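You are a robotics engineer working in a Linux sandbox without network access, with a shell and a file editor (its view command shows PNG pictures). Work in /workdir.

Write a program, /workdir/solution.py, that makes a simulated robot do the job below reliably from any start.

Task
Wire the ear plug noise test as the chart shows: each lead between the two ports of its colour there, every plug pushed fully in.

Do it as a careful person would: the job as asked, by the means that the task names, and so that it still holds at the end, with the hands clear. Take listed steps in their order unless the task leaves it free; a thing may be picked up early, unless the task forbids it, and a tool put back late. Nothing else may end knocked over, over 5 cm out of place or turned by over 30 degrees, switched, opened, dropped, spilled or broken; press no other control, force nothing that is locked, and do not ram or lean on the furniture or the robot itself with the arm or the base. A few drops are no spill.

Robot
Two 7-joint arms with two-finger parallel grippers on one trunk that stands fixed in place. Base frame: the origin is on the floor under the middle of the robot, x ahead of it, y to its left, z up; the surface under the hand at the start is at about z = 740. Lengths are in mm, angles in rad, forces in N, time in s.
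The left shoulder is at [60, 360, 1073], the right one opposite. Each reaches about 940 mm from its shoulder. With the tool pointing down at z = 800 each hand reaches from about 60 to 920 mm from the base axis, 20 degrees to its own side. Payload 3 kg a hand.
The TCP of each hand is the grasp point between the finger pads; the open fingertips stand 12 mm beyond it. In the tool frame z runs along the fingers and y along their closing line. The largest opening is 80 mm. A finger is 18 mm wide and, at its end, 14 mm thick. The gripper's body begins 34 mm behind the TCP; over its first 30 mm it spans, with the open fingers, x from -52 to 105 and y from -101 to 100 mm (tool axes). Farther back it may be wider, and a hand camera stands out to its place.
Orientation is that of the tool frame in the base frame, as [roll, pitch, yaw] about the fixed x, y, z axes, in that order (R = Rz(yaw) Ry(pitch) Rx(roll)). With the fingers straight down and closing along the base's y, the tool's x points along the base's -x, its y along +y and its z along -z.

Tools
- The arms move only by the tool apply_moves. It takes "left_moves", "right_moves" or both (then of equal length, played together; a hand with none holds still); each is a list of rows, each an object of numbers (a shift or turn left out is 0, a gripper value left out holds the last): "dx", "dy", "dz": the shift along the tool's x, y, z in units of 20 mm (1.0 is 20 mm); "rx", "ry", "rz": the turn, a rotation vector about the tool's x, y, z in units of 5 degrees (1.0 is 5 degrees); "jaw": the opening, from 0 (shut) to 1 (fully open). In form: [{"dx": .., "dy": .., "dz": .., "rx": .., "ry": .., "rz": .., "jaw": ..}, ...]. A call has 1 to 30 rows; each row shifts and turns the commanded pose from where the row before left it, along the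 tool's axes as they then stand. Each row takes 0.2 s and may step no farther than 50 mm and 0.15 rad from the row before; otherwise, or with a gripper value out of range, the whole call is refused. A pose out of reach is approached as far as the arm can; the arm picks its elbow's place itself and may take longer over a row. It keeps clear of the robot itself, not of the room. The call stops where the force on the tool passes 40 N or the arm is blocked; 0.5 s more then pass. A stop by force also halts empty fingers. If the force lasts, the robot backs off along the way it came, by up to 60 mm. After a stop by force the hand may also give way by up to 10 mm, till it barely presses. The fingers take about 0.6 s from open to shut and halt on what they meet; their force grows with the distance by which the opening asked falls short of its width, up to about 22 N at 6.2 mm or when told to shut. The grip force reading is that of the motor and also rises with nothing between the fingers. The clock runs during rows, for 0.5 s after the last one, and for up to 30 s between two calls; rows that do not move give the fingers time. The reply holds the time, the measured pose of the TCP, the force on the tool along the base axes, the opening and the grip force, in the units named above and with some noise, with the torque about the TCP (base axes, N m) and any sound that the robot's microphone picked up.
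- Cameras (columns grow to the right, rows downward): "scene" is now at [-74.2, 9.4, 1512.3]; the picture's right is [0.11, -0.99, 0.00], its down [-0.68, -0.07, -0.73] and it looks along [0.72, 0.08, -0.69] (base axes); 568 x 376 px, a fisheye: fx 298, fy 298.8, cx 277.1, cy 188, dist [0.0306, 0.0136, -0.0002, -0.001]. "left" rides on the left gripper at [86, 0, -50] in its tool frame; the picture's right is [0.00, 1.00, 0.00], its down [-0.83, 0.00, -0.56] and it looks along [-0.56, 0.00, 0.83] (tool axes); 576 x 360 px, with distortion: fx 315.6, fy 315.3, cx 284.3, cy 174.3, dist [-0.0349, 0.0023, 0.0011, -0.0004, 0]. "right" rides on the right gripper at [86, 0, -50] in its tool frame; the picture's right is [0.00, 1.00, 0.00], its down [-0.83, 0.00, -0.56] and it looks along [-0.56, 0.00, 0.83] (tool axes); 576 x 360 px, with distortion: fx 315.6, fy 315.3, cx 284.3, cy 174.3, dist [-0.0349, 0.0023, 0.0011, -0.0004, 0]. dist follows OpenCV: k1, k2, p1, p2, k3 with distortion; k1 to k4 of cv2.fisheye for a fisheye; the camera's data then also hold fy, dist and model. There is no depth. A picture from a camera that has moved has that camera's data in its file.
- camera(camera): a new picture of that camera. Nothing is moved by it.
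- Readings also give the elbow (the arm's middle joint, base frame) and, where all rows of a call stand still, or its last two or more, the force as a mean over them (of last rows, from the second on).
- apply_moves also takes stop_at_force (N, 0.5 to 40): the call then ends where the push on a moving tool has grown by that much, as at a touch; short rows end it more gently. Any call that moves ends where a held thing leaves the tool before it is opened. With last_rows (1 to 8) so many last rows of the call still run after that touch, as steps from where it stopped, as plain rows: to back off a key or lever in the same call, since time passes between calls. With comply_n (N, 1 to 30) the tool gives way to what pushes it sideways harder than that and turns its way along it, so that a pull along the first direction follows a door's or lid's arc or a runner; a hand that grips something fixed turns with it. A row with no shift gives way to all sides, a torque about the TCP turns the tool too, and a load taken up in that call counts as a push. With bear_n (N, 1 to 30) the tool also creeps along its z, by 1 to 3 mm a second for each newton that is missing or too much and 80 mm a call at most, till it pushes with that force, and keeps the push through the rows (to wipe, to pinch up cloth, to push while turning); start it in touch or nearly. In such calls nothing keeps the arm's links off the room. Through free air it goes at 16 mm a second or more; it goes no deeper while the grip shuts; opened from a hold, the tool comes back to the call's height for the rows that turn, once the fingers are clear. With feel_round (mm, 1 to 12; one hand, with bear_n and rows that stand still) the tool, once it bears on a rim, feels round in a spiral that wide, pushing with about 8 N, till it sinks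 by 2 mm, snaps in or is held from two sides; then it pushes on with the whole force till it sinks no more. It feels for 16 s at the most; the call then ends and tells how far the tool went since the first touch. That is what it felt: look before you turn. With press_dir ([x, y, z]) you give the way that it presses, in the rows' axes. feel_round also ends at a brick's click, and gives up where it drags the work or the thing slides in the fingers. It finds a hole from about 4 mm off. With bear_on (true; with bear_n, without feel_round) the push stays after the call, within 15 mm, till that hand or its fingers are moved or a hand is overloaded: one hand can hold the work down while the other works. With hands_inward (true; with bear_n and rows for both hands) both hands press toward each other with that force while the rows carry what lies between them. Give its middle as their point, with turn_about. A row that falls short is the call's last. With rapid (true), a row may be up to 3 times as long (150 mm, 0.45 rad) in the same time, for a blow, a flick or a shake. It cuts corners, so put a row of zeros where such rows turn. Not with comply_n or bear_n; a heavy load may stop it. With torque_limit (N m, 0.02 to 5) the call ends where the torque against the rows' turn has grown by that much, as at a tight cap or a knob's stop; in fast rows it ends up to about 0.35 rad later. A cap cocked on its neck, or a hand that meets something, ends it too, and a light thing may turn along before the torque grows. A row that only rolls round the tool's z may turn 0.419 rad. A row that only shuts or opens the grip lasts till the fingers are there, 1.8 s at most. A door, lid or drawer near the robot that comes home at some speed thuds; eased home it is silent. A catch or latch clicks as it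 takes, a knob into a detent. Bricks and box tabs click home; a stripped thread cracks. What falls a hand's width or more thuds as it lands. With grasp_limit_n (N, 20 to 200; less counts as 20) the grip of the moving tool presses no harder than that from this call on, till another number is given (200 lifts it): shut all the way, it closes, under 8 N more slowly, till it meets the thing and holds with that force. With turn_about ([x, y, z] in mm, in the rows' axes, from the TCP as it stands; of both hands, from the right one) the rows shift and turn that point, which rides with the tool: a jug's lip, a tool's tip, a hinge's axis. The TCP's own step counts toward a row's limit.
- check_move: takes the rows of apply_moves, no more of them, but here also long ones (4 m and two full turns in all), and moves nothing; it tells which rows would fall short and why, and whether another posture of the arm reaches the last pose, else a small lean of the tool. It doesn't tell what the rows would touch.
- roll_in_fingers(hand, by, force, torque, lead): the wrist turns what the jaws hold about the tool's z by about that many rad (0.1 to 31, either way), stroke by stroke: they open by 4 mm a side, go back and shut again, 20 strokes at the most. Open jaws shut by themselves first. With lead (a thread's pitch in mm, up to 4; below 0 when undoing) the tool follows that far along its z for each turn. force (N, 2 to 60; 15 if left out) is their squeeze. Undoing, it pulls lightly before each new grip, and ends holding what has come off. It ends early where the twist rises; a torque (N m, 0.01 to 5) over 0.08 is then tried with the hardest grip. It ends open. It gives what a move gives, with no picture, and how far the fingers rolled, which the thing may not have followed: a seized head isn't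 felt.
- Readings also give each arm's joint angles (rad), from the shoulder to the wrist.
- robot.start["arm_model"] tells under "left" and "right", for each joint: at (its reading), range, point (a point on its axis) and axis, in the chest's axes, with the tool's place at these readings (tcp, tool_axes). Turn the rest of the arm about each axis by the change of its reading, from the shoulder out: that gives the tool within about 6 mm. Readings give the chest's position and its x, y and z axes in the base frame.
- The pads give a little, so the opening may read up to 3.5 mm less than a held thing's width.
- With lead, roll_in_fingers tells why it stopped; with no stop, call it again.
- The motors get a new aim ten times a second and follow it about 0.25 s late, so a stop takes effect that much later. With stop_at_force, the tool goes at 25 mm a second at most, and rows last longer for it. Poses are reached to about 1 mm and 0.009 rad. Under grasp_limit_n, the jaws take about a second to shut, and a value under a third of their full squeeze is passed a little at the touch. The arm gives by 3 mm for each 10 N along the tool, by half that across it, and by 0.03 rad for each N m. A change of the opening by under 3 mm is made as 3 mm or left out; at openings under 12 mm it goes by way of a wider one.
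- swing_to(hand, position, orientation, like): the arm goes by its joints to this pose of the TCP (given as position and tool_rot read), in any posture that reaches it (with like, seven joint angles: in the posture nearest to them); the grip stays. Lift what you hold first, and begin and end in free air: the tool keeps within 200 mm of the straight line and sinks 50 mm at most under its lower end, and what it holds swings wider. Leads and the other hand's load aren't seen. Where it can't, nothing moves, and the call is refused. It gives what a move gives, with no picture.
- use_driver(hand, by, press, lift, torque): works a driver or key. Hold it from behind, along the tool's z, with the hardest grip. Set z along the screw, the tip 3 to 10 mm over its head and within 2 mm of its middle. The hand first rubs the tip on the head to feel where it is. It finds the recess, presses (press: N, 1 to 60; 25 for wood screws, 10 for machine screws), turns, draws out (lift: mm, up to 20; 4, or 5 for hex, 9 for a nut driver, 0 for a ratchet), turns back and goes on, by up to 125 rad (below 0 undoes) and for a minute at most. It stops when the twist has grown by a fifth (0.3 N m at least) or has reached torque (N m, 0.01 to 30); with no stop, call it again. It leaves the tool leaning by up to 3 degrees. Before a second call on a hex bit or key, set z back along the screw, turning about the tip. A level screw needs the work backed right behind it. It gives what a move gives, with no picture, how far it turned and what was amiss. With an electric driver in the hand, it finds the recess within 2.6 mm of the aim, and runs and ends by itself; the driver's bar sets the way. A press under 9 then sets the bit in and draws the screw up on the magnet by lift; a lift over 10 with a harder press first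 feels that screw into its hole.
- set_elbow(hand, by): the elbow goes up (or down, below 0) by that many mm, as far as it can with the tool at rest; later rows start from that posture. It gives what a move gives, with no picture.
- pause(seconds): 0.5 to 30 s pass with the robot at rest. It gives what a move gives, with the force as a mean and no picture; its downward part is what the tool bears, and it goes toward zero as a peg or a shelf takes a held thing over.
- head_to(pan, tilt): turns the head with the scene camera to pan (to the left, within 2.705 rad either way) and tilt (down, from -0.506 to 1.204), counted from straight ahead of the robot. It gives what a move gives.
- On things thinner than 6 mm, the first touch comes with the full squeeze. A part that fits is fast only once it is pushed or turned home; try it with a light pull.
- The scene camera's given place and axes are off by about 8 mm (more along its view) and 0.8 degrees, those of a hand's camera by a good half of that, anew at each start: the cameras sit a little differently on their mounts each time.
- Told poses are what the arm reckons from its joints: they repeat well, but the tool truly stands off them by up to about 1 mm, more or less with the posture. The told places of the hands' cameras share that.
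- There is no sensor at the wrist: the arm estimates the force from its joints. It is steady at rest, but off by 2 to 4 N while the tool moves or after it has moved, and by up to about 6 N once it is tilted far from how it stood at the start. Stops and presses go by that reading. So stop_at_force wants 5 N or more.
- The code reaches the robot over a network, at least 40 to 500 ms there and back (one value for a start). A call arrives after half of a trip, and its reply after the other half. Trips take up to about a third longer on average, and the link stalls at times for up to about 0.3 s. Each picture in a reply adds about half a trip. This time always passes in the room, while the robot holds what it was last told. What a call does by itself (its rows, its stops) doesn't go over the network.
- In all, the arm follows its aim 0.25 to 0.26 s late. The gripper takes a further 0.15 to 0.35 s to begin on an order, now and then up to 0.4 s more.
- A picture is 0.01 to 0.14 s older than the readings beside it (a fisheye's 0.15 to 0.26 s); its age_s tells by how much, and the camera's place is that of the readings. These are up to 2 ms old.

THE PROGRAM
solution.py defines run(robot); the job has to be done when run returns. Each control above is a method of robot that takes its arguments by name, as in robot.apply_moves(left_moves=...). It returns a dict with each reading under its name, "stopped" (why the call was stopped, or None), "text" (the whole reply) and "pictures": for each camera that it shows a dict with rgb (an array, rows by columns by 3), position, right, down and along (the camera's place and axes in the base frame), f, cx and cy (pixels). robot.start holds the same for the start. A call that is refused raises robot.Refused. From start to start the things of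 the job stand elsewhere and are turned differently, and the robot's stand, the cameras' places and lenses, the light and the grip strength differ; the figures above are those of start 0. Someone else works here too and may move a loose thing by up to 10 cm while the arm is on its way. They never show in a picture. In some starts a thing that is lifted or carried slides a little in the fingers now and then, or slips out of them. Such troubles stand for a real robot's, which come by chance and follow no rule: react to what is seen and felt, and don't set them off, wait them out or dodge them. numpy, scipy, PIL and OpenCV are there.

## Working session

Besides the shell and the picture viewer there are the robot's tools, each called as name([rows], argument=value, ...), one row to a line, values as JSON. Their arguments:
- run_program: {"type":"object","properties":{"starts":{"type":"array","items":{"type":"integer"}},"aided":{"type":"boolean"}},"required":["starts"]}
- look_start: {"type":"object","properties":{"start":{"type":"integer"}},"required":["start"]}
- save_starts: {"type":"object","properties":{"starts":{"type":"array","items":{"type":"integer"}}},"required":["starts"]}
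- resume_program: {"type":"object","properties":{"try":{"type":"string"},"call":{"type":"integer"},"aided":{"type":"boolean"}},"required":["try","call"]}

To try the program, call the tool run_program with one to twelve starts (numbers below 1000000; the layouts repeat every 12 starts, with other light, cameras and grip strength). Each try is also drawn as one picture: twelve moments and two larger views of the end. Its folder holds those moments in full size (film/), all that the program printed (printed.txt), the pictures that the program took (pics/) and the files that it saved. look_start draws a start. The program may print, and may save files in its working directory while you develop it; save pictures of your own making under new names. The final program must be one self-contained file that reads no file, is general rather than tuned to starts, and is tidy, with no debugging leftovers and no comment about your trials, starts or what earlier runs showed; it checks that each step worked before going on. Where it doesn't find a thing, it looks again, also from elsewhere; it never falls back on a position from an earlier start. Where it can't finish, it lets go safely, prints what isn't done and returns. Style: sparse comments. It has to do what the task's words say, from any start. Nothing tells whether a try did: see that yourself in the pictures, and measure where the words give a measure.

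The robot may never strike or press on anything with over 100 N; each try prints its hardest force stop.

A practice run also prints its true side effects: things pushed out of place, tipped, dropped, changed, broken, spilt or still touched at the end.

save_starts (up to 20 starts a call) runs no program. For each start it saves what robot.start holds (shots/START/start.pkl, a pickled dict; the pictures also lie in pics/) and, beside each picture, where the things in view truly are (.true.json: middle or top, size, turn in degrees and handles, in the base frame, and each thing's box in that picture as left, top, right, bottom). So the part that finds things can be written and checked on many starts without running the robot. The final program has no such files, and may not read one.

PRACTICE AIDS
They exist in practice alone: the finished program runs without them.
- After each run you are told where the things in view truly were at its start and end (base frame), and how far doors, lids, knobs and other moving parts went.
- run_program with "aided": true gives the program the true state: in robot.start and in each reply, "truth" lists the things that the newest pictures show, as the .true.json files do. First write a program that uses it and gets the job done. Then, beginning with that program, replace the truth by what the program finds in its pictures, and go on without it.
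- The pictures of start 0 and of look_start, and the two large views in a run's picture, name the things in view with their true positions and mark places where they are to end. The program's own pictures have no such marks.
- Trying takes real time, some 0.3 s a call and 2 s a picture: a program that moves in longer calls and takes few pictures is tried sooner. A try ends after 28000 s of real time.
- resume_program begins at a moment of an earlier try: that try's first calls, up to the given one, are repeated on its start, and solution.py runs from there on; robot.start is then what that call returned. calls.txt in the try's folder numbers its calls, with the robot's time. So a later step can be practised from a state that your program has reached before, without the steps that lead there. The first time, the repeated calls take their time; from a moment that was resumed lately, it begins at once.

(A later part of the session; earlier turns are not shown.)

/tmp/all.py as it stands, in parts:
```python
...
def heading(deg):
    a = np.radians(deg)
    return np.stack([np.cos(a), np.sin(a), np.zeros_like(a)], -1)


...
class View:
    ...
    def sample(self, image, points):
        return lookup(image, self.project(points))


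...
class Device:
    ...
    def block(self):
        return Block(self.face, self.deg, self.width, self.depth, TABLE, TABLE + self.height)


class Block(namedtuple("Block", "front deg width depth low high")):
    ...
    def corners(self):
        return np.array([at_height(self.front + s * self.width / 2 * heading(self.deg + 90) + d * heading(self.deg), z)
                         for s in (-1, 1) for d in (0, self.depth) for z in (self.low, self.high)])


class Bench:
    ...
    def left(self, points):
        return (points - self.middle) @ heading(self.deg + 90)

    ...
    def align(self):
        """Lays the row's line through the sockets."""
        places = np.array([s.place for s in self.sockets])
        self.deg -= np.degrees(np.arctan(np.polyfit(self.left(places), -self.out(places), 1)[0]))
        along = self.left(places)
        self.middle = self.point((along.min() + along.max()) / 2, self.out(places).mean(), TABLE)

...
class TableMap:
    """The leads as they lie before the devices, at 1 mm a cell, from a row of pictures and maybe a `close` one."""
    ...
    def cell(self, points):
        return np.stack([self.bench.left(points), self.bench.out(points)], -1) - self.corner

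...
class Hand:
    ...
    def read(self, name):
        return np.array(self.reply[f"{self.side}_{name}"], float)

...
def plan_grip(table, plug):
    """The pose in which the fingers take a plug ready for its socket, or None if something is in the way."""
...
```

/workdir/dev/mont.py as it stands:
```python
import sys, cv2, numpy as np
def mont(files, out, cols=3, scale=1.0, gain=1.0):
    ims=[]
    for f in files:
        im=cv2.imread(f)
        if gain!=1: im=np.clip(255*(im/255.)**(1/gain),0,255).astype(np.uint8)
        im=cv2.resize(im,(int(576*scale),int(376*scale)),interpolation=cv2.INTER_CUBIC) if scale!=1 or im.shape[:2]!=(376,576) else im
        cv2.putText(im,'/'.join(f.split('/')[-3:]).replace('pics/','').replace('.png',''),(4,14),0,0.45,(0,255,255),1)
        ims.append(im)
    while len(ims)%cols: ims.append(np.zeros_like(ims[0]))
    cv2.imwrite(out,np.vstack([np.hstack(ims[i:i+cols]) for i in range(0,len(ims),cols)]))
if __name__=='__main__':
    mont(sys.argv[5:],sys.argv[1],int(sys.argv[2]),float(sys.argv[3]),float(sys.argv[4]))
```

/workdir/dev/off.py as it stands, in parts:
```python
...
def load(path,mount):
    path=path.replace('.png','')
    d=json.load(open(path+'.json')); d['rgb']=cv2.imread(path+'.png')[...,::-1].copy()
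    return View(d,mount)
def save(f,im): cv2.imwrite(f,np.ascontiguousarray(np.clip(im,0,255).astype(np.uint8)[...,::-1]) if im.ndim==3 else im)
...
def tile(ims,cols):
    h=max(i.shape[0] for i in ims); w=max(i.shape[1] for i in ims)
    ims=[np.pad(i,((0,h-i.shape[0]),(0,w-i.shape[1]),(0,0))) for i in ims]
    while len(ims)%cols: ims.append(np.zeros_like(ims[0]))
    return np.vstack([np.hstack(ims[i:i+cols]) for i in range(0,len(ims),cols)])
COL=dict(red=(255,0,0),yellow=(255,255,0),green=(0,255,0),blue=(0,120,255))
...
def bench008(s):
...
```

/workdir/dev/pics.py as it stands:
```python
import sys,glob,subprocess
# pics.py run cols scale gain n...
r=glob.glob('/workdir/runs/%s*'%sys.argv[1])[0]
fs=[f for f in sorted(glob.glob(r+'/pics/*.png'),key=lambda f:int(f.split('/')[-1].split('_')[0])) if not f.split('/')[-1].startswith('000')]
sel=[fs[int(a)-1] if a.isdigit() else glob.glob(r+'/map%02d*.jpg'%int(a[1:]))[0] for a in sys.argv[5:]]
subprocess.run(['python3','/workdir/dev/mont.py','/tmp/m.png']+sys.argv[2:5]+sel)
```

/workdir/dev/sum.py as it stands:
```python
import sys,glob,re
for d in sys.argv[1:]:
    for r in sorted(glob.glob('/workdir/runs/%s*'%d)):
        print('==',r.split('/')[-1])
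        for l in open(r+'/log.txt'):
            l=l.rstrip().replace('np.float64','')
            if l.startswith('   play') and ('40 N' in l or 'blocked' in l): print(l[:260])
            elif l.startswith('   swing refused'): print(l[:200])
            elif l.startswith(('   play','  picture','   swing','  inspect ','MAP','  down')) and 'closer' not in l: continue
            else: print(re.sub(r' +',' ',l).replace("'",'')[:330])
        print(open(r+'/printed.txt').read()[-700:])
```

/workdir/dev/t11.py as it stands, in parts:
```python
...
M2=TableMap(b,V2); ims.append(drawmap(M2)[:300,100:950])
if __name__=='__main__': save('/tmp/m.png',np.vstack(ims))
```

run_program(starts=[34,40,42,33])

```text
start 34: the program ran to its end; ended at 978 s after 608 calls; force stops 2, the hardest at 40 N; side effects: none; picture: runs/019_start34/film.png
truly, at the start (base frame, mm): yellow lead middle [678.0, 253.0, 743.0]; yellow plug middle [871.0, 381.0, 746.0], turned -55.0 degrees; yellow plug middle [485.0, 124.0, 746.0], turned 119.0 degrees; blue lead middle [655.0, 104.0, 743.0]; blue plug middle [812.0, 285.0, 747.0], turned 139.0 degrees; blue plug middle [499.0, -79.0, 747.0], turned -40.0 degrees; red lead middle [599.0, 118.0, 743.0]; red plug middle [772.0, 284.0, 747.0], turned 129.0 degrees; red plug middle [438.0, -60.0, 747.0], turned -42.0 degrees; green lead middle [543.0, 181.0, 743.0]; green plug middle [720.0, 327.0, 746.0], turned -50.0 degrees; green plug middle [365.0, 35.0, 746.0], turned 129.0 degrees; wiring chart middle [808.0, -58.0, 934.0], turned -135.0 degrees; battery pack middle [548.0, -151.0, 784.0], turned -135.0 degrees; level meter middle [665.0, -8.0, 799.0], turned -130.0 degrees
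truly, at the end (base frame, mm): yellow lead middle [715.0, 244.0, 761.0]; yellow plug middle [889.0, 265.0, 779.0], turned -134.0 degrees; yellow plug middle [690.0, 79.0, 780.0], turned -136.0 degrees; blue lead middle [646.0, 188.0, 758.0]; blue plug middle [811.0, 175.0, 780.0], turned 45.0 degrees; blue plug middle [658.0, 37.0, 780.0], turned 45.0 degrees; red lead middle [604.0, 149.0, 758.0]; red plug middle [769.0, 133.0, 780.0], turned -134.0 degrees; red plug middle [622.0, 0.0, 780.0], turned -135.0 degrees; green lead middle [445.0, -37.0, 760.0]; green plug middle [502.0, -105.0, 780.0], turned -133.0 degrees; green plug middle [577.0, -29.0, 779.0], turned -171.0 degrees; battery pack middle [552.0, -155.0, 784.0], turned -135.0 degrees; level meter middle [682.0, -23.0, 799.0], turned -135.0 degrees; wiring chart middle [808.0, -58.0, 934.0], turned -135.0 degrees
Setback: the red plug did not seat in the level meter RIGHT socket
All eight plugs are seated.

start 40: the program ran to its end; ended at 664 s after 385 calls; force stops 1, the hardest at 40 N; side effects: none; picture: runs/019_start40/film.png
truly, at the start (base frame, mm): yellow lead middle [621.0, 268.0, 743.0]; yellow plug middle [804.0, 410.0, 746.0], turned -49.0 degrees; yellow plug middle [438.0, 125.0, 746.0], turned 123.0 degrees; blue lead middle [673.0, 108.0, 743.0]; blue plug middle [842.0, 278.0, 747.0], turned 135.0 degrees; blue plug middle [506.0, -64.0, 747.0], turned -44.0 degrees; red lead middle [645.0, 159.0, 743.0]; red plug middle [817.0, 326.0, 747.0], turned 132.0 degrees; red plug middle [473.0, -9.0, 747.0], turned -42.0 degrees; green lead middle [566.0, 159.0, 743.0]; green plug middle [733.0, 317.0, 746.0], turned -46.0 degrees; green plug middle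 [398.0, 2.0, 746.0], turned 133.0 degrees; battery pack middle [579.0, -126.0, 784.0], turned -135.0 degrees; level meter middle [693.0, 16.0, 799.0], turned -141.0 degrees; wiring chart middle [883.0, 10.0, 934.0], turned -134.0 degrees
truly, at the end (base frame, mm): yellow lead middle [726.0, 215.0, 771.0]; yellow plug middle [904.0, 280.0, 780.0], turned -133.0 degrees; yellow plug middle [714.0, 103.0, 780.0], turned 52.0 degrees; blue lead middle [673.0, 108.0, 743.0]; blue plug middle [842.0, 278.0, 747.0], turned 135.0 degrees; blue plug middle [506.0, -64.0, 747.0], turned -44.0 degrees; red lead middle [633.0, 177.0, 755.0]; red plug middle [794.0, 159.0, 780.0], turned 42.0 degrees; red plug middle [646.0, 24.0, 780.0], turned 79.0 degrees; green lead middle [563.0, 62.0, 767.0]; green plug middle [603.0, -4.0, 780.0], turned -137.0 degrees; green plug middle [530.0, -77.0, 780.0], turned 93.0 degrees; tone speaker middle [949.0, 236.0, 816.0], turned -135.0 degrees; test ear block middle [854.0, 141.0, 787.0], turned -135.0 degrees; wiring chart middle [883.0, 10.0, 934.0], turned -134.0 degrees; level meter middle [706.0, 1.0, 799.0], turned -135.0 degrees
Not done: no plug is seated in test ears LEFT, level meter LEFT

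start 42: the program ran to its end; ended at 1624 s after 987 calls; force stops 1, the hardest at 40 N; side effects: green lead is still touched; picture: runs/019_start42/film.png
truly, at the start (base frame, mm): yellow lead middle [681.0, 269.0, 743.0]; yellow plug middle [832.0, 445.0, 746.0], turned -42.0 degrees; yellow plug middle [533.0, 91.0, 746.0], turned 135.0 degrees; blue lead middle [684.0, 117.0, 743.0]; blue plug middle [850.0, 290.0, 747.0], turned 126.0 degrees; blue plug middle [518.0, -56.0, 748.0], turned -34.0 degrees; red lead middle [658.0, 167.0, 743.0]; red plug middle [834.0, 329.0, 747.0], turned 130.0 degrees; red plug middle [482.0, 4.0, 747.0], turned -37.0 degrees; green lead middle [615.0, 154.0, 747.0]; green plug middle [642.0, 99.0, 746.0], turned -55.0 degrees; green plug middle [467.0, 33.0, 746.0], turned -40.0 degrees; battery pack middle [579.0, -127.0, 784.0], turned -135.0 degrees; level meter middle [709.0, 5.0, 799.0], turned -135.0 degrees
truly, at the end (base frame, mm): yellow lead middle [658.0, 211.0, 755.0]; yellow plug middle [718.0, 112.0, 780.0], turned 38.0 degrees; blue lead middle [662.0, 194.0, 762.0]; blue plug middle [841.0, 205.0, 780.0], turned 45.0 degrees; blue plug middle [678.0, 79.0, 780.0], turned 39.0 degrees; red lead middle [633.0, 184.0, 759.0]; red plug middle [799.0, 163.0, 780.0], turned -134.0 degrees; red plug middle [642.0, 41.0, 780.0], turned -144.0 degrees; green lead middle [519.0, 101.0, 754.0]; green plug middle [530.0, -77.0, 780.0], turned 43.0 degrees; green plug middle [529.0, 119.0, 747.0], turned 69.0 degrees; level meter middle [699.0, 11.0, 799.0], turned -142.0 degrees; battery pack middle [580.0, -127.0, 784.0], turned -135.0 degrees; test ear block middle [859.0, 145.0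, 787.0], turned -135.0 degrees; wiring chart middle [844.0, -23.0, 934.0], turned -135.0 degrees
Setback: the fingers met something above the table
Setback: the level meter LEFT socket is not where it was
Setback: the blue plug did not seat in the level meter LEFT socket
Setback: the fingers met something above the table
Not done: no plug is seated in speaker INPUT, level meter LEFT, level meter POWER

start 33: the program ran to its end; ended at 34 s after 32 calls; force stops 0; side effects: none; picture: runs/019_start33/film.png
truly, at the start (base frame, mm): yellow lead middle [492.0, 218.0, 743.0]; yellow plug middle [656.0, 381.0, 746.0], turned -42.0 degrees; yellow plug middle [327.0, 55.0, 746.0], turned 130.0 degrees; blue lead middle [583.0, 110.0, 743.0]; blue plug middle [765.0, 266.0, 747.0], turned 130.0 degrees; blue plug middle [403.0, -49.0, 747.0], turned -48.0 degrees; red lead middle [544.0, 129.0, 743.0]; red plug middle [722.0, 290.0, 747.0], turned 130.0 degrees; red plug middle [366.0, -31.0, 747.0], turned -45.0 degrees; green lead middle [597.0, 246.0, 743.0]; green plug middle [752.0, 416.0, 746.0], turned -42.0 degrees; green plug middle [442.0, 77.0, 746.0], turned 137.0 degrees; battery pack middle [490.0, -106.0, 784.0], turned -135.0 degrees; level meter middle [620.0, 20.0, 799.0], turned -138.0 degrees; wiring chart middle [755.0, -35.0, 934.0], turned -135.0 degrees
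truly, at the end (base frame, mm): yellow lead middle [492.0, 218.0, 743.0]; yellow plug middle [327.0, 55.0, 746.0], turned 130.0 degrees; blue lead middle [583.0, 110.0, 743.0]; blue plug middle [765.0, 266.0, 747.0], turned 130.0 degrees; blue plug middle [403.0, -49.0, 747.0], turned -48.0 degrees; red lead middle [544.0, 129.0, 743.0]; red plug middle [722.0, 290.0, 747.0], turned 130.0 degrees; red plug middle [366.0, -31.0, 747.0], turned -45.0 degrees; green lead middle [597.0, 246.0, 743.0]; green plug middle [442.0, 77.0, 746.0], turned 137.0 degrees; test ear block middle [788.0, 146.0, 787.0], turned -135.0 degrees; level meter middle [620.0, 20.0, 799.0], turned -138.0 degrees; tone speaker middle [874.0, 261.0, 816.0], turned -130.0 degrees; wiring chart middle [755.0, -35.0, 934.0], turned -135.0 degrees; battery pack middle [490.0, -106.0, 784.0], turned -135.0 degrees
Gave up: the hand did not get to where it was sent
Not done: no plug is seated in speaker INPUT, test ears LEFT, test ears RIGHT, level meter TONE, level meter LEFT, level meter RIGHT, level meter POWER, battery pack POWER
```

```bash
cd /workdir; python3 dev/sum.py 019_start33 | cut -c1-200; tail -8 runs/019_start33/log.txt | cut -c1-300; python3 dev/sum.py 019_start34 | grep -v "ring off\|^options\|push back" | cut -c1-200 | head -120
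```

```text
== 019_start33
Gave up: the hand did not get to where it was sent
Not done: no plug is seated in speaker INPUT, test ears LEFT, test ears RIGHT, level meter TONE, level meter LEFT, level meter RIGHT, level meter POWER, battery pack POWER

  picture 11 left
   play 5 {} [460.  101.7 864.7] F [-1.6  0.9  0. ] op 79.9 q [ 0.2  0.4  0.1  2.2 -2.3 -0.4  1.5]  
  picture 12 left
   play 5 {} [482.  121.2 865.6] F [-1.8  1.   1.8] op 79.9 q [ 0.8  0.3 -0.5  2.3 -2.  -0.2  2. ]  
  picture 13 left
   play 5 {} [604.6 237.1 864.5] F [-1.7  1.8 -0.1] op 79.9 q [-0.2  0.7  0.4  1.7 -2.8 -0.6  1.9]  
   play 1 {} [606.1 239.4 863.3] F [-1.6  0.7  0.4] op 79.9 q [-0.2  0.7  0.4  1.7 -2.8 -0.6  1.8]  
   play 1 {} [607.5 240.9 862.7] F [-1.9  0.6  0.2] op 79.9 q [-0.3  0.7  0.4  1.7 -2.8 -0.6  1.8]  
== 019_start34
sockets [3, 2, 2, 3, 3] mount [0.0, -7.5, 0.0, 0.0, 0.0, 0.0]
sockets [4, 5, 4, 6, 4, 3] mount [2.23403, 3.05672, -18.55883, -0.00385, -0.00552, 0.00163]
sockets [3, 7, 9, 8, 9, 8, 7, 3] mount [1.0248, 2.76695, -18.28927, -0.00379, 0.00018, 0.00194]
 level meter [623.7 25.3 780.6] -39.6
 test ears [774.7 171. 780.5] -47.0
 battery pack [ 509.4 -113.6 780.4] -44.0
 speaker [878.6 255.6 780.2] -31.5
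   play 18 {'stop_at_force': 24} [664.4  96.1 791.7] F [-0.4 -0.5  1.2] op 22.2 q [-0.7  1.3  1.   1.9 -2.2  0.3  0.9]  stopped in row 11 (left hand): the force on the tool passed its limit at 40 N (t
   play 18 {'stop_at_force': 24} [803.  185.4 789.7] F [ 0.8 -1.2  1.8] op 22.2 q [-0.3  1.1  0.6  1.6  0.8  0.  -1.6]  stopped in row 16 (left hand): the force on the tool passed its limit at 40 N (t
sockets [3, 3, 5, 4, 4, 5, 3, 3] mount [1.2142, 2.92597, -18.86495, -0.00189, -0.00038, 0.00172]
 level meter [643.5 14.2 780.5] -45.0
 test ears [793.7 150.1 780.4] -45.3
 battery pack [ 513.1 -116.1 780.6] -43.5
 speaker [898.8 254.8 780.3] -45.5
 lay blue at (-218, 135, -133)
 pinch -152.0 46.0 deg -58 tilt 24 open 80 over 68 fwd True cost 5.0
 grip blue [767.7 236.2 754.9] -23 -> test ears LEFT back 0.0
 held [-1.4 -0.4 1.2] 0.72
 poke 0 0 depth 7.6 side 0.2 up 0.2
 push [ 1. 0.5 -0.3] snap F [-10.1 -3.7 3.1]
 grip blue [460.7 43.3 754.9] -149 -> level meter LEFT back 0.0
 held [-1.6 -0. 0.4] 0.61
 held [-2.2 -0.9 0.4] 0.61
 poke 0 0 depth 8.1 side 0.6 up 0.2
 push [ 0.2 -0.1 -0.3] snap F [-10.9 -2. 0.3]
 lay red at (91, 104, 1)
 pinch 191.0 111.0 deg 41 tilt 0 open 22 over -29 fwd True cost 2.1
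 lay red at (-232, 159, -91)
 pinch -275.0 86.0 deg -81 tilt 8 open 25 over 20 fwd True cost 2.7
 grip red [710.1 211.5 754.9] 1 -> test ears RIGHT back 0.0
 held [ 1.2 -0.8 0.1] 0.73
 poke 0 0 depth 7.6 side -0.3 up -0.4
 push [-0. 0.4 -0.4] snap F [-11.1 -2.4 3. ]
 grip red [425.7 39. 754.9] -95 -> level meter RIGHT back 0.0
 held [-2.8 -0.6 0.9] 0.67
 held [-4. -0.9 0.6] 0.67
 poke 0 0 depth 8.0 side 0.2 up -0.3
SETBACK the red plug did not seat in the level meter RIGHT socket
 inspect closer level meter RIGHT 3.0 0.67
 inspect closer level meter RIGHT 2.5 0.67
 push [-0.3 0.6 -0.1] snap F [-11.9 -0.7 2.8]
 lay yellow at (-21, 103, -86)
 pinch -120.0 189.0 deg -146 tilt 0 open 19 over -23 fwd True cost 2.7
 grip yellow [611.3 134.4 754.9] -77 -> level meter TONE back 0.0
 held [-1.2 -0.4 2.8] 0.62
 poke 0 0 depth 1.6 side -0.2 up -0.5
 again depth 2.7 True F [ 0.5 -0.5 3.1]
 poke 0 2 depth 5.4 side 0.2 up -0.9
 again depth 9.8 False F [-7.3 -2.8 1.4]
 push [ 1.3 0.1 -0.5] snap F [-9.3 -3.3 5.1]
 grip green [373.4 40.9 754.9] -141 -> level meter POWER back 0.0
 held [-6.8 -0.4 2.2] 0.63
 held [-6.6 -0.2 2. ] 0.64
 poke 0 0 depth 3.4 side -0.1 up 0.3
 again depth 5.5 False F [ 2.5 -0.1 1.2]
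 push [-0.1 0.3 -0.4] snap F [-7.2 -0.1 0.2]
 lay green at (178, 190, 35)
 pinch 173.0 177.0 deg 39 tilt 0 open 19 over -23 fwd True cost 1.7
 grip green [693.7 322.8 754.9] 35 -> battery pack POWER back 0.0
 held [-3.4 -0.5 2.6] 0.60
 held [-2.4 -0.7 2.9] 0.61
 poke 0 0 depth 2.3 side 0.1 up 0.2
 again depth 4.0 True F [ 0.5 -0.2 -1.1]
 poke 0 2 depth 1.8 side 0.0 up -0.7
 again depth 4.1 False F [1.5 1.3 0.3]
 push [-4.5 0.3 -2.6] None F [-22.2 0.1 3.4]
 push [-3.8 0.1 -2.7] None F [-27.3 1.6 -1.4]
 push [2.2 0.3 0.5] snap F [-22.8 0. -2.8]
 grip yellow [875.7 387.3 754.9] 21 -> speaker INPUT back 0.0
 held [-3.8 -0.7 0.5] 0.61
 poke 0 0 depth 1.3 side 0.2 up 0.0
 again depth 6.4 False F [-2. -2.8 0.3]
 push [-4.9 0.7 -0.4] None F [-23.9 -9.1 3.9]
 push [-4. 0.8 -0.6] None F [-29. -9.5 3.2]
 push [ 3. -0.1 -0.5] snap F [-17.8 -3.7 0.7]
Setback: the red plug did not seat in the level meter RIGHT socket
All eight plugs are seated.
```

```bash
cd /workdir && python3 dev/sum.py 019_start40 | grep -v "ring off\|^options\|push back\|^ held\|^ poke\|^ again" | cut -c1-200 | head -60; grep "^options" runs/019_start40/log.txt | sed "s/np.float64//g; s/'//g" | cut -c1-330 | sed -n '1,3p;$p'; ls runs/019_start40/*.jpg | wc -l; python3 dev/pics.py 019_start40 2 0.9 1.4 m1 m3 m5 m21
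```

```text
== 019_start40
sockets [2, 3, 5, 3, 4, 4, 4, 2] mount [-1.98252, 0.50363, -3.50871, -0.00895, 0.00021, -0.01182]
 test ears [808. 185.6 780.4] -44.0
 level meter [658.8 57.5 780.6] -50.6
 battery pack [539.6 -86.7 780.6] -42.5
 speaker [893.1 292.7 780.3] -46.0
   play 18 {'stop_at_force': 24} [593.7  12.6 792.1] F [-0.9  2.3  1.6] op 21.7 q [-0.6  1.4  1.1  2.  -2.4  0.5  1.1]  stopped in row 15 (left hand): the force on the tool passed its limit at 40 N (t
sockets [3, 3, 4, 4, 4, 4, 3, 3] mount [-1.88426, 0.75898, -3.90335, -0.00804, 0.00011, -0.0121]
 test ears [819. 176.1 780.4] -45.4
 level meter [667.6 39.3 780.6] -45.0
 battery pack [540.3 -87.7 780.7] -43.1
 speaker [914.3 271. 780. ] -45.1
 grip red [801.5 310.3 754.9] 44 -> test ears RIGHT back 0.0
 push [ 0.1 0.3 -0.9] snap F [-10.6 -2.3 0.4]
 grip red [477.6 -4.8 754.9] -113 -> level meter RIGHT back 0.0
 push [ 0.4 -0.6 -0.3] snap F [-12.5 -2.1 1.3]
 grip yellow [448.4 134.5 754.9] -142 -> level meter TONE back 0.0
 push [-0.1 0.1 0.2] snap F [-10.1 -1.9 0.8]
 grip green [406.6 10.4 754.9] -137 -> battery pack POWER back 0.0
 push [ 0. 0.1 -0.1] snap F [-10.9 -0.5 0. ]
 grip green [693.2 279.9 754.9] 37 -> level meter POWER back 0.0
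 push [0.8 0.1 0.2] snap F [-9.7 -1.5 3.2]
 grip yellow [652. 348.5 754.9] 24 -> speaker INPUT back 0.0
 push [ 1. 0.6 -0.2] snap F [-13.2 -3.8 1.1]
 inspect closer speaker INPUT -2.5 0.64
 inspect closer test ears RIGHT -2.0 0.72
 inspect closer level meter TONE -2.0 0.70
 inspect closer level meter RIGHT -2.0 0.72
 inspect closer level meter POWER -3.0 0.66
 inspect closer battery pack POWER -3.0 0.53
Not done: no plug is seated in test ears LEFT, level meter LEFT

options [(red, 216, 107, 46, (5.4, Pose)), (red, -243, 100, -134, (7.8, Pinch)), (yellow, 272, 177, 39, (42.3, Pose)), (yellow, -184, 221, -142, (11.0, Pose)), (green, -301, 160, -136, (13.1, Pose)), (green, 158, 158, 43, (14.9, Pose)), (blue, -258, 38, -134, (6.0, Pinch)), (blue, 201, 55, 47, (5.7, Pinch))]
options [(red, -259, 95, -112, (-4.8, Pose)), (yellow, 272, 177, 39, (42.3, Pose)), (yellow, -184, 221, -143, (11.0, Pose)), (green, -301, 159, -136, (19.0, Pose)), (green, 158, 157, 44, (20.9, Pose)), (blue, -258, 38, -134, (11.4, Pinch)), (blue, 201, 55, 48, (13.5, Pinch))]
options [(yellow, 272, 177, 38, (42.4, Pose)), (yellow, -184, 221, -143, (11.0, Pose)), (green, -301, 159, -136, (13.1, Pose)), (green, 158, 157, 44, (14.9, Pose)), (blue, -258, 38, -134), (blue, 201, 55, 46)]
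options [(blue, 201, 53, 35), (blue, -257, 38, -136)]
15Traceback (most recent call last):
  File "/workdir/dev/pics.py", line 5, in <module>
    sel=[fs[int(a)-1] if a.isdigit() else glob.glob(r+'/map%02d*.jpg'%int(a[1:]))[0] for a in sys.argv[5:]]
                                          ~~~~~~~~~~~~~~~~~~~~~~~~~~~~~~~~~~~~~~~^^^
IndexError: list index out of range
```

View /tmp/m.png

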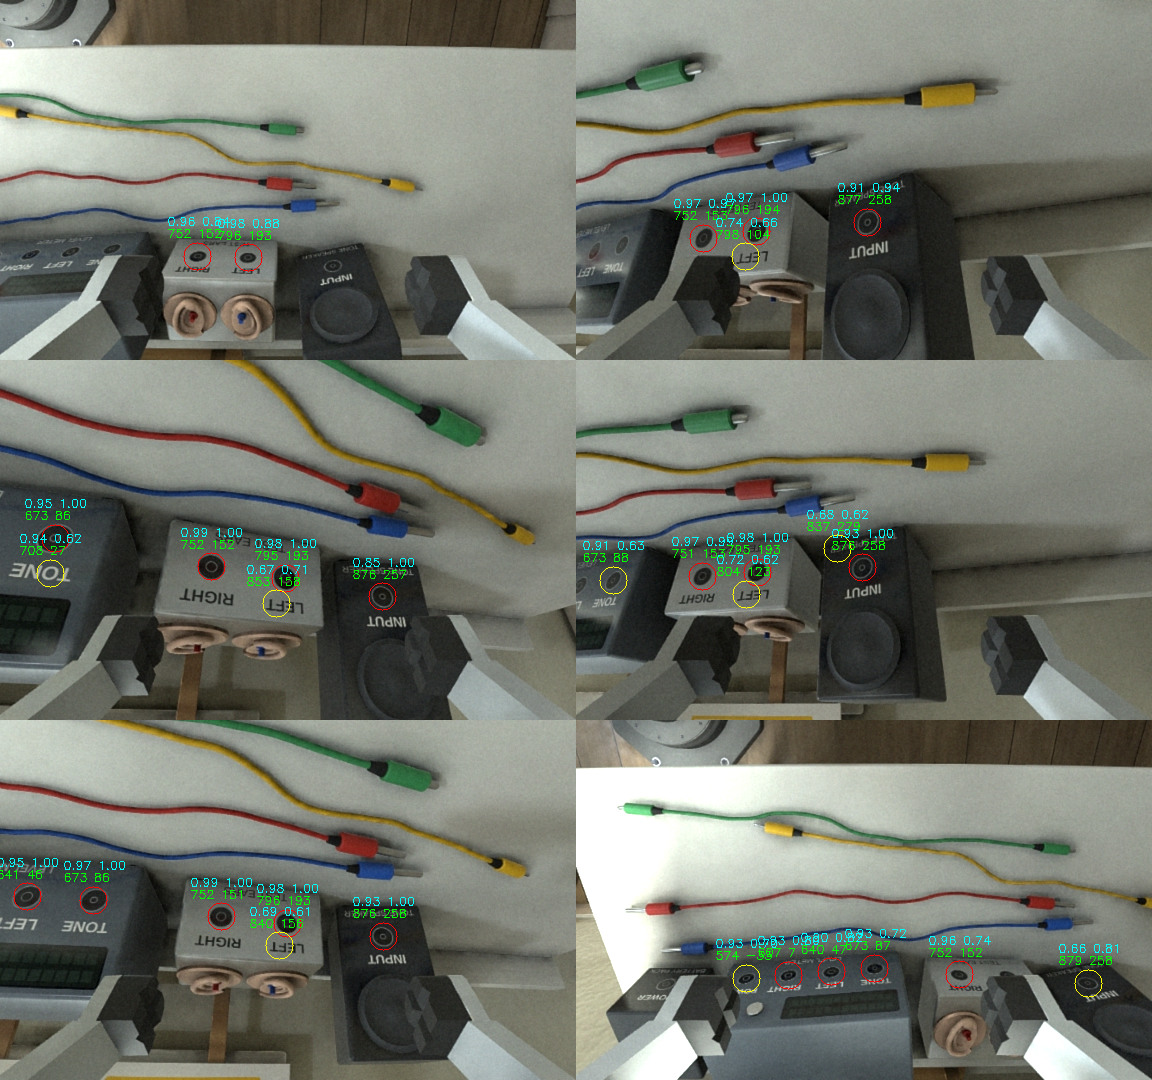

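```bash
cd /workdir && python3 dev/sum.py 019_start42 | grep -v "ring off\|^options\|push back\|^ again\|inspect closer" | cut -c1-170 | sed -n '12,110p'; ls runs/019_start42/ | grep "survey.jpg" | cut -c4-5 | tr '\n' ' '
```

```text
 lay yellow at (-126, 191, -133)
 pinch -147.0 133.0 deg -133 tilt 0 open 19 over -23 fwd True cost 3.3
 lay blue at (162, 168, 44)
 pinch 138.0 56.0 deg 293 tilt 16 open 80 over 48 fwd False cost 4.5
 lay blue at (-148, 65, -67)
 pinch -143.0 46.0 deg -59 tilt 24 open 39 over 80 fwd True cost 9.6
 lay blue at (-171, 64, -59)
 pinch -145.0 68.0 deg -51 tilt 0 open 28 over -23 fwd True cost 3.1
 lay blue at (-171, 64, -60)
 pinch -172.0 70.0 deg -52 tilt 0 open 22 over -23 fwd True cost 2.7
 lay red at (115, 82, -11)
 pinch 219.0 134.0 deg 59 tilt 0 open 22 over -23 fwd True cost 1.7
 grip red [753.3 244.1 754.9] -9 -> test ears RIGHT back 0.0
 held [ 1.4 1.2 -0.7] 0.77
 held [ 1.8 1.7 -0.7] 0.75
 poke 0 0 depth 8.4 side -0.3 up 0.0
 push [-0.8 1.1 -0.7] snap F [-17.5 -4.2 0.9]
 grip red [459. -19.7 754.9] -133 -> level meter RIGHT back 0.0
 held [-0.6 1.3 -0. ] 0.78
 held [-0.8 1.3 0.3] 0.76
 held [-0.2 1.6 -0.1] 0.79
 poke 0 0 depth 8.0 side 0.1 up -0.6
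 push [ 0.3 -0.3 -0.3] snap F [-13.1 -3.7 0. ]
 grip blue [677.7 342.7 754.9] -11 -> test ears LEFT back 0.0
 held [ 1.6 1.6 -0.2] 0.80
 poke 0 0 depth 8.6 side 0.3 up -0.5
 push [ 0.5 -0.1 -1. ] snap F [-10.7 -4. -1.4]
 lay blue at (-66, 101, -75)
 pinch -121.0 137.0 deg -100 tilt 8 open 25 over 28 fwd True cost 3.3
 lay blue at (-129, 120, -91)
 pinch -74.0 104.0 deg -90 tilt 0 open 22 over -20 fwd True cost 0.7
   play 9 {'stop_at_force': 9} [608.7 120.6 820.3] F [-0.8 -1.2  1.2] op 21.8 q [ 0.3  0.5  0.1  2.  -0.1  0.6 -1.1]  stopped in row 5 (left hand): the force on the tool 
SETBACK the fingers met something above the table
 lay blue at (-129, 120, -91)
 pinch -49.0 130.0 deg -90 tilt 8 open 15 over 16 fwd True cost 1.4
 lay blue at (-54, 114, -77)
 pinch -133.0 116.0 deg -79 tilt 0 open 28 over -32 fwd True cost 2.0
 grip blue [611.4 152.8 754.9] -74 -> level meter LEFT back 0.0
 held [0.2 1.3 4.3] 0.59
 held [-2.2 1. 3.8] 0.59
 held [-1.4 1.2 3.9] 0.59
 trouble with plug in hand: the level meter LEFT socket is not where it was
SETBACK the level meter LEFT socket is not where it was
 level meter [657.9 66.4 780.6] -51.0
 grip blue [624.9 174.3 754.9] -71 -> level meter LEFT back 0.0
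 held [1.6 1.9 4.2] 0.62
 held [1.6 1.8 3.9] 0.60
 held [3.2 1.6 3.8] 0.58
 poke 0 0 depth 7.1 side -0.1 up 0.9
 push [-0.8 1.3 -0.9] None F [-11.2 0.2 2.6]
 push [ 2.8 -0. -0.9] None F [-10.4 0.7 -0.1]
 push [ 7.6 -0.6 -0.6] None F [-6.4 0. -3.3]
 push [11.8 -0.8 -0.3] None F [-10.4 -1.7 -2.7]
SETBACK the blue plug did not seat in the level meter LEFT socket
 level meter [667.7 52.5 780.2] -51.7
 lay green at (216, 184, 46)
 pinch -3.0 73.0 deg -55 tilt 24 open 39 over 32 fwd True cost 4.7
 grip green [465.6 15.5 754.9] -98 -> battery pack POWER back 0.0
 held [-2. 1.4 -0. ] 0.57
 poke 0 0 depth 1.6 side 0.7 up -0.1
 push [-0.3 -0.1 -0.1] snap F [-14.2 -1.6 0. ]
 lay green at (-106, 163, -2)
 pinch -62.0 173.0 deg -122 tilt 0 open 19 over -35 fwd True cost 7.3
 lay green at (-183, 152, 2)
 pinch -93.0 141.0 deg -34 tilt 0 open 19 over -29 fwd True cost 2.9
 lay green at (-150, 122, -17)
 pinch -169.0 148.0 deg -23 tilt 0 open 19 over -35 fwd True cost 3.2
 grip yellow [469.7 54.8 754.9] -173 -> level meter TONE back 0.0
 held [-3.8 1.3 1.5] 0.60
 poke 0 0 depth 6.2 side -0.1 up 0.7
 push [ 1.3 0. -0.8] snap F [-9.3 -2.3 0.5]
 lay green at (-124, 163, -1)
 pinch -138.0 134.0 deg -12 tilt 0 open 19 over -29 fwd True cost 3.8
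 lay green at (-130, 164, -1)
 pinch -132.0 156.0 deg -21 tilt 0 open 19 over -32 fwd True cost 2.2
 lay green at (-130, 155, -4)
 pinch -147.0 170.0 deg -30 tilt 0 open 19 over -23 fwd True cost 3.0
 lay green at (-130, 159, -3)
 pinch -131.0 151.0 deg -14 tilt 0 open 19 over -29 fwd True cost 3.7
 lay green at (-130, 155, -4)
 pinch -146.0 166.0 deg -27 tilt 0 open 19 over -23 fwd True cost 4.5
 lay green at (-130, 159, -3)
 pinch -129.0 151.0 deg -13 tilt 0 open 19 over -29 fwd True cost 5.2
 lay green at (-130, 155, -4)
 pinch -146.0 163.0 deg -25 tilt 0 open 19 over -23 fwd True cost 6.0
 lay green at (-130, 159, -3)
 pinch -132.0 151.0 deg -12 tilt 0 open 19 over -29 fwd True cost 6.7
 lay green at (-130, 155, -4)
 pinch -142.0 168.0 deg -25 tilt 0 open 19 over -17 fwd True cost 7.7
SETBACK the fingers met something above the table
 lay green at (-130, 164, -1)
 pinch -135.0 154.0 deg -19 tilt 0 open 19 over -32 fwd True cost 8.2
 lay green at (-130, 155, -4)
 pinch -150.0 166.0 deg -22 tilt 0 open 19 over -23 fwd True cost 9.0
Setback: the fingers met something above the table
Setback: the level meter LEFT socket is not where it was
Setback: the blue plug did not seat in the level meter LEFT socket
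Setback: the fingers met something above the table
Not done: no plug is seated in speaker INPUT, level meter LEFT, level meter POWER
01 03 05 07 09 11 13 15 17 19 21 23 25 27 29 31 33 35 37 39 41 43 45 47 49 51 53 55 57 59 61 63 
```

```bash
cd /workdir && python3 dev/pics.py 019_start42 2 0.7 1.4 m1 m3 m5 m7 m11 m13 m17 m19 m21 m25 m29 m33 m37 m45
```

```text
(no output)
```

View /tmp/m.png

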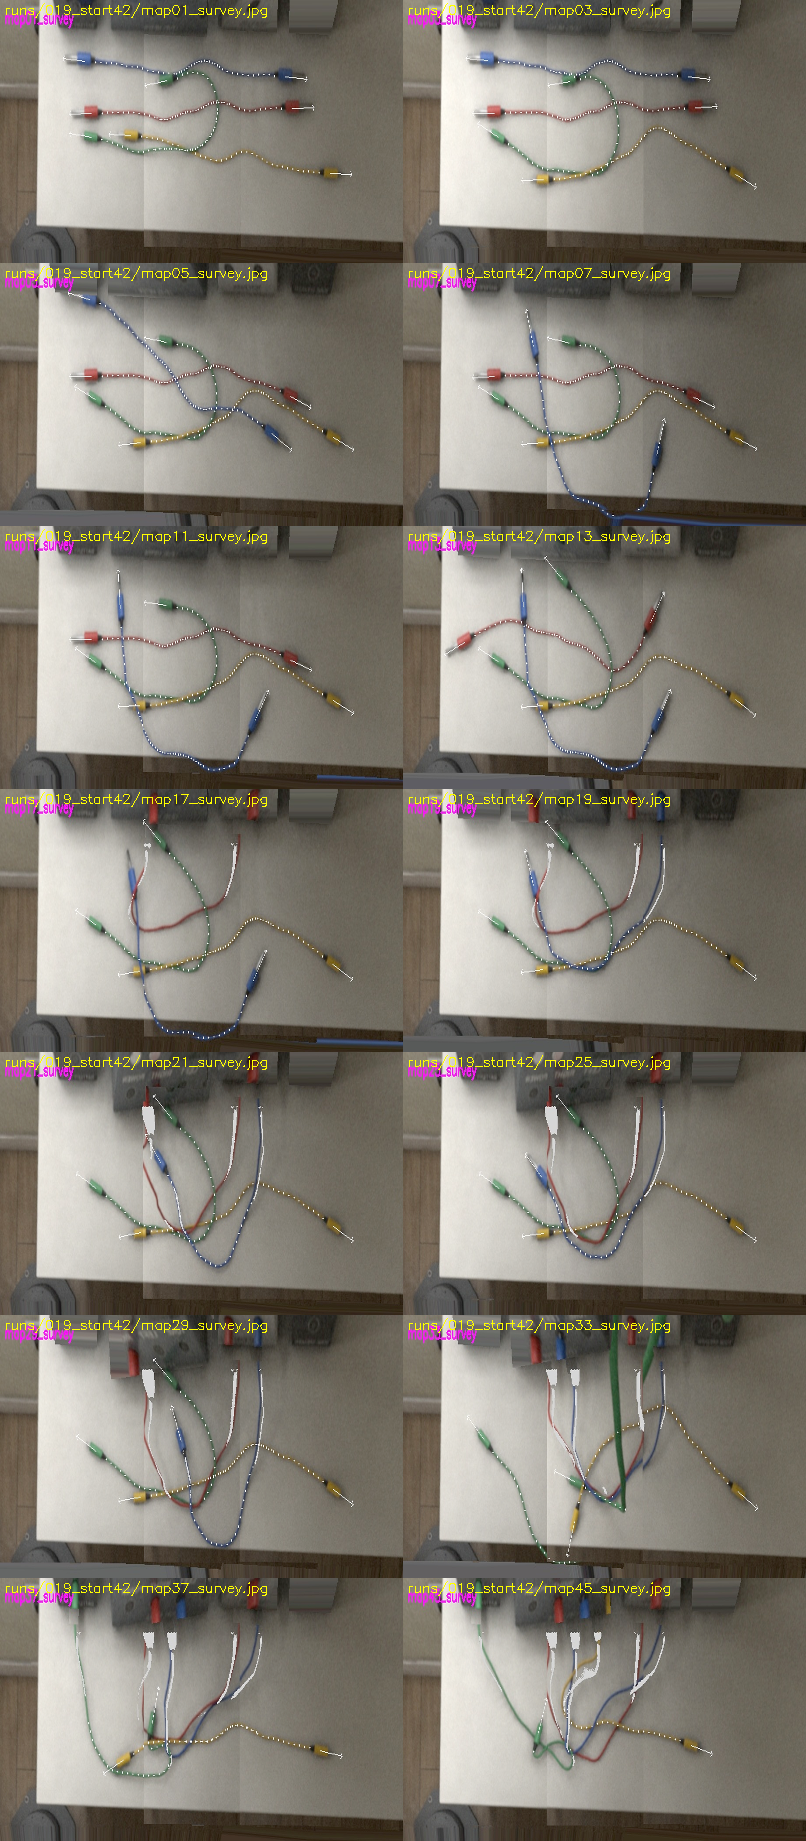

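```bash
cd /workdir && cat dev/t6.py | head -40
```

```text
exec(open('/workdir/dev/off.py').read())
import time
def show(M,lim):
    b=M.bench; im=drawmap(M); line=''; t=time.time()
    I=lambda p: tuple(int(round(x)) for x in M.cell(p))
    for p in M.plugs:
        g=plan_grip(M,p)
        if g is not None: line+=' %s:grip%d'%(p.colour[0],draw_back(M,p,g.place)); cv2.circle(im,I(g.place),8,(255,255,255),2); continue
        pi=plan_fetch(M,p,[],lim)
        if pi is None: line+=' %s:NONE'%p.colour[0]; continue
        line+=' %s:(%.1f L%d o%d t%d %s)'%(p.colour[0],pi.cost,pi.overhang,pi.opening,pi.pose.tilt,'F' if pi.forward else 'B')
        cv2.line(im,I(pi.pose.place+heading(pi.pose.deg+90)*(pi.opening/2+14)),I(pi.pose.place-heading(pi.pose.deg+90)*(pi.opening/2+14)),(255,0,255),2)
        l=pi.lay; d=l.deg+(0 if pi.forward else 180)
        cv2.arrowedLine(im,I(l.place),I(l.place+heading(d)*(pi.overhang+40+b.pair(p.colour)[0].kind.pin)),COL[p.colour],2)
        cv2.circle(im,I(l.place+heading(d)*(pi.overhang+TAIL)),5,COL[p.colour],1)
    print(line,'%.1f'%(time.time()-t)); return im
if len(sys.argv)>1 and sys.argv[1]=='all':
  out=[]
  for s in range(12):
    fs=sorted(glob.glob('runs/008_start%d/pics/*_left.png'%s))[1:]
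    mount=np.load('dev/mount%d.npy'%s); b=bench008(s)
    M=TableMap(b,[load(f,mount) for f in fs[:3]])
    cells=np.argwhere(M.gap()==0)[:,::-1]+M.corner; lim=(cells.min(0),cells.max(0))
    print(s,end=''); im=show(M,lim)
    out.append(cv2.resize(im[20:300,110:960],None,fx=.8,fy=.8,interpolation=cv2.INTER_AREA))
  save('/tmp/m.png',tile(out,2))
```

```bash
cd /workdir && cat > dev/lay12.py <<'EOF'
exec(open('/workdir/dev/off.py').read())
RAIL=[505,505,555,555,555,505,555,605,605,505,555,605]
def layout(s):
    fs=sorted(glob.glob('runs/008_start%d/pics/*_left.png'%s))[1:]
    mount=np.load('dev/mount%d.npy'%s); b=bench008(s); views=[load(f,mount) for f in fs[:3]]
    old=[(d.face,d.deg) for d in b.devices]
    if s==2: b.devices[0].face=b.devices[0].face+60*heading(45)
    for d in b.devices: d.face=d.face+(RAIL[s]-d.depth-d.face@heading(-45))*heading(-45); d.deg=-45
    b.align(); new=[(d.face,d.deg) for d in b.devices]
    for d,o in zip(b.devices,old): d.face,d.deg=o
    M=TableMap(b,views)
    for d,o in zip(b.devices,new): d.face,d.deg=o
    return M
if __name__=='__main__' and len(sys.argv)>1:
  out=[]
  for s in range(12):
    M=layout(s); b=M.bench; im=np.zeros(M.points.shape,np.float32)
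    for i,v in enumerate(M.sources): im[M.source==i]=v.sample(v.rgb,M.points[M.source==i])
    im=np.ascontiguousarray(np.clip(im*190/np.percentile(im,80),0,255).astype(np.uint8)); I=lambda p: tuple(int(round(x)) for x in M.cell(p))
    for d in b.devices: cv2.polylines(im,[np.array([I(c) for c in d.block.corners()[[0,2,6,4]]])],True,(255,0,255),1)
    for k in b.sockets: cv2.circle(im,I(k.place),4,COL[k.colour],-1)
    for o in (100,200,300): cv2.line(im,(0,o+40),(1040,o+40),(0,0,0),1)
    for p in M.plugs:
        g=plan_grip(M,p)
        if g is not None: cv2.circle(im,I(g.place),9,(255,255,255),2)
    cv2.putText(im,str(s),(950,80),0,1,(0,0,0),2)
    print(s,' '.join('%s(%.0f,%.0f)'%(p.colour[0],b.left(p.middle),b.out(p.middle)) for p in sorted(M.plugs,key=lambda p:(b.left(p.middle)>-50,b.out(p.middle)))))
    out.append(cv2.resize(im[25:360,130:1030],None,fx=.75,fy=.75,interpolation=cv2.INTER_AREA))
  save('/tmp/m.png',tile(out,2))
EOF
python3 dev/lay12.py go
```

```text
0 r(-120,40) b(-280,74) g(-217,157) y(-143,187) r(339,46) b(178,51) g(242,150) y(316,160)
1 y(-95,39) r(-139,71) b(-265,122) g(-194,158) b(183,30) r(318,61) y(345,170) g(250,222)
2 r(-217,81) b(-348,96) y(-265,180) g(-364,210) b(107,61) r(240,110) y(191,155) g(94,171)
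3 b(-277,51) r(-183,124) g(-274,157) y(-122,182) b(182,64) r(275,149) g(185,169) y(337,198)
4 b(-259,39) r(-244,101) g(-301,161) y(-184,222) b(201,55) r(216,107) g(159,158) y(273,177)
5 b(-222,62) r(-278,95) y(-172,169) g(-302,178) b(237,66) r(181,119) y(287,165) g(156,224)
6 b(-251,38) g(-64,65) r(-236,106) y(-146,135) g(-237,137) b(208,60) r(224,100) y(310,184)
7 b(-291,75) r(-194,91) g(-288,140) y(-249,194) b(169,77) r(265,106) g(171,137) y(210,191)
8 r(-143,38) b(-260,87) g(-168,146) y(-187,183) r(314,79) b(199,81) g(291,156) y(271,204)
9 b(-275,72) r(-290,111) g(-170,138) y(-267,201) b(184,51) r(169,98) g(288,168) y(193,209)
10 b(-236,36) r(-268,92) y(-113,191) g(-265,211) b(222,81) r(192,110) y(339,112) g(194,177)
11 b(-283,92) r(-143,107) g(-285,167) y(-125,185) b(172,32) r(314,74) g(173,143) y(333,160)
```

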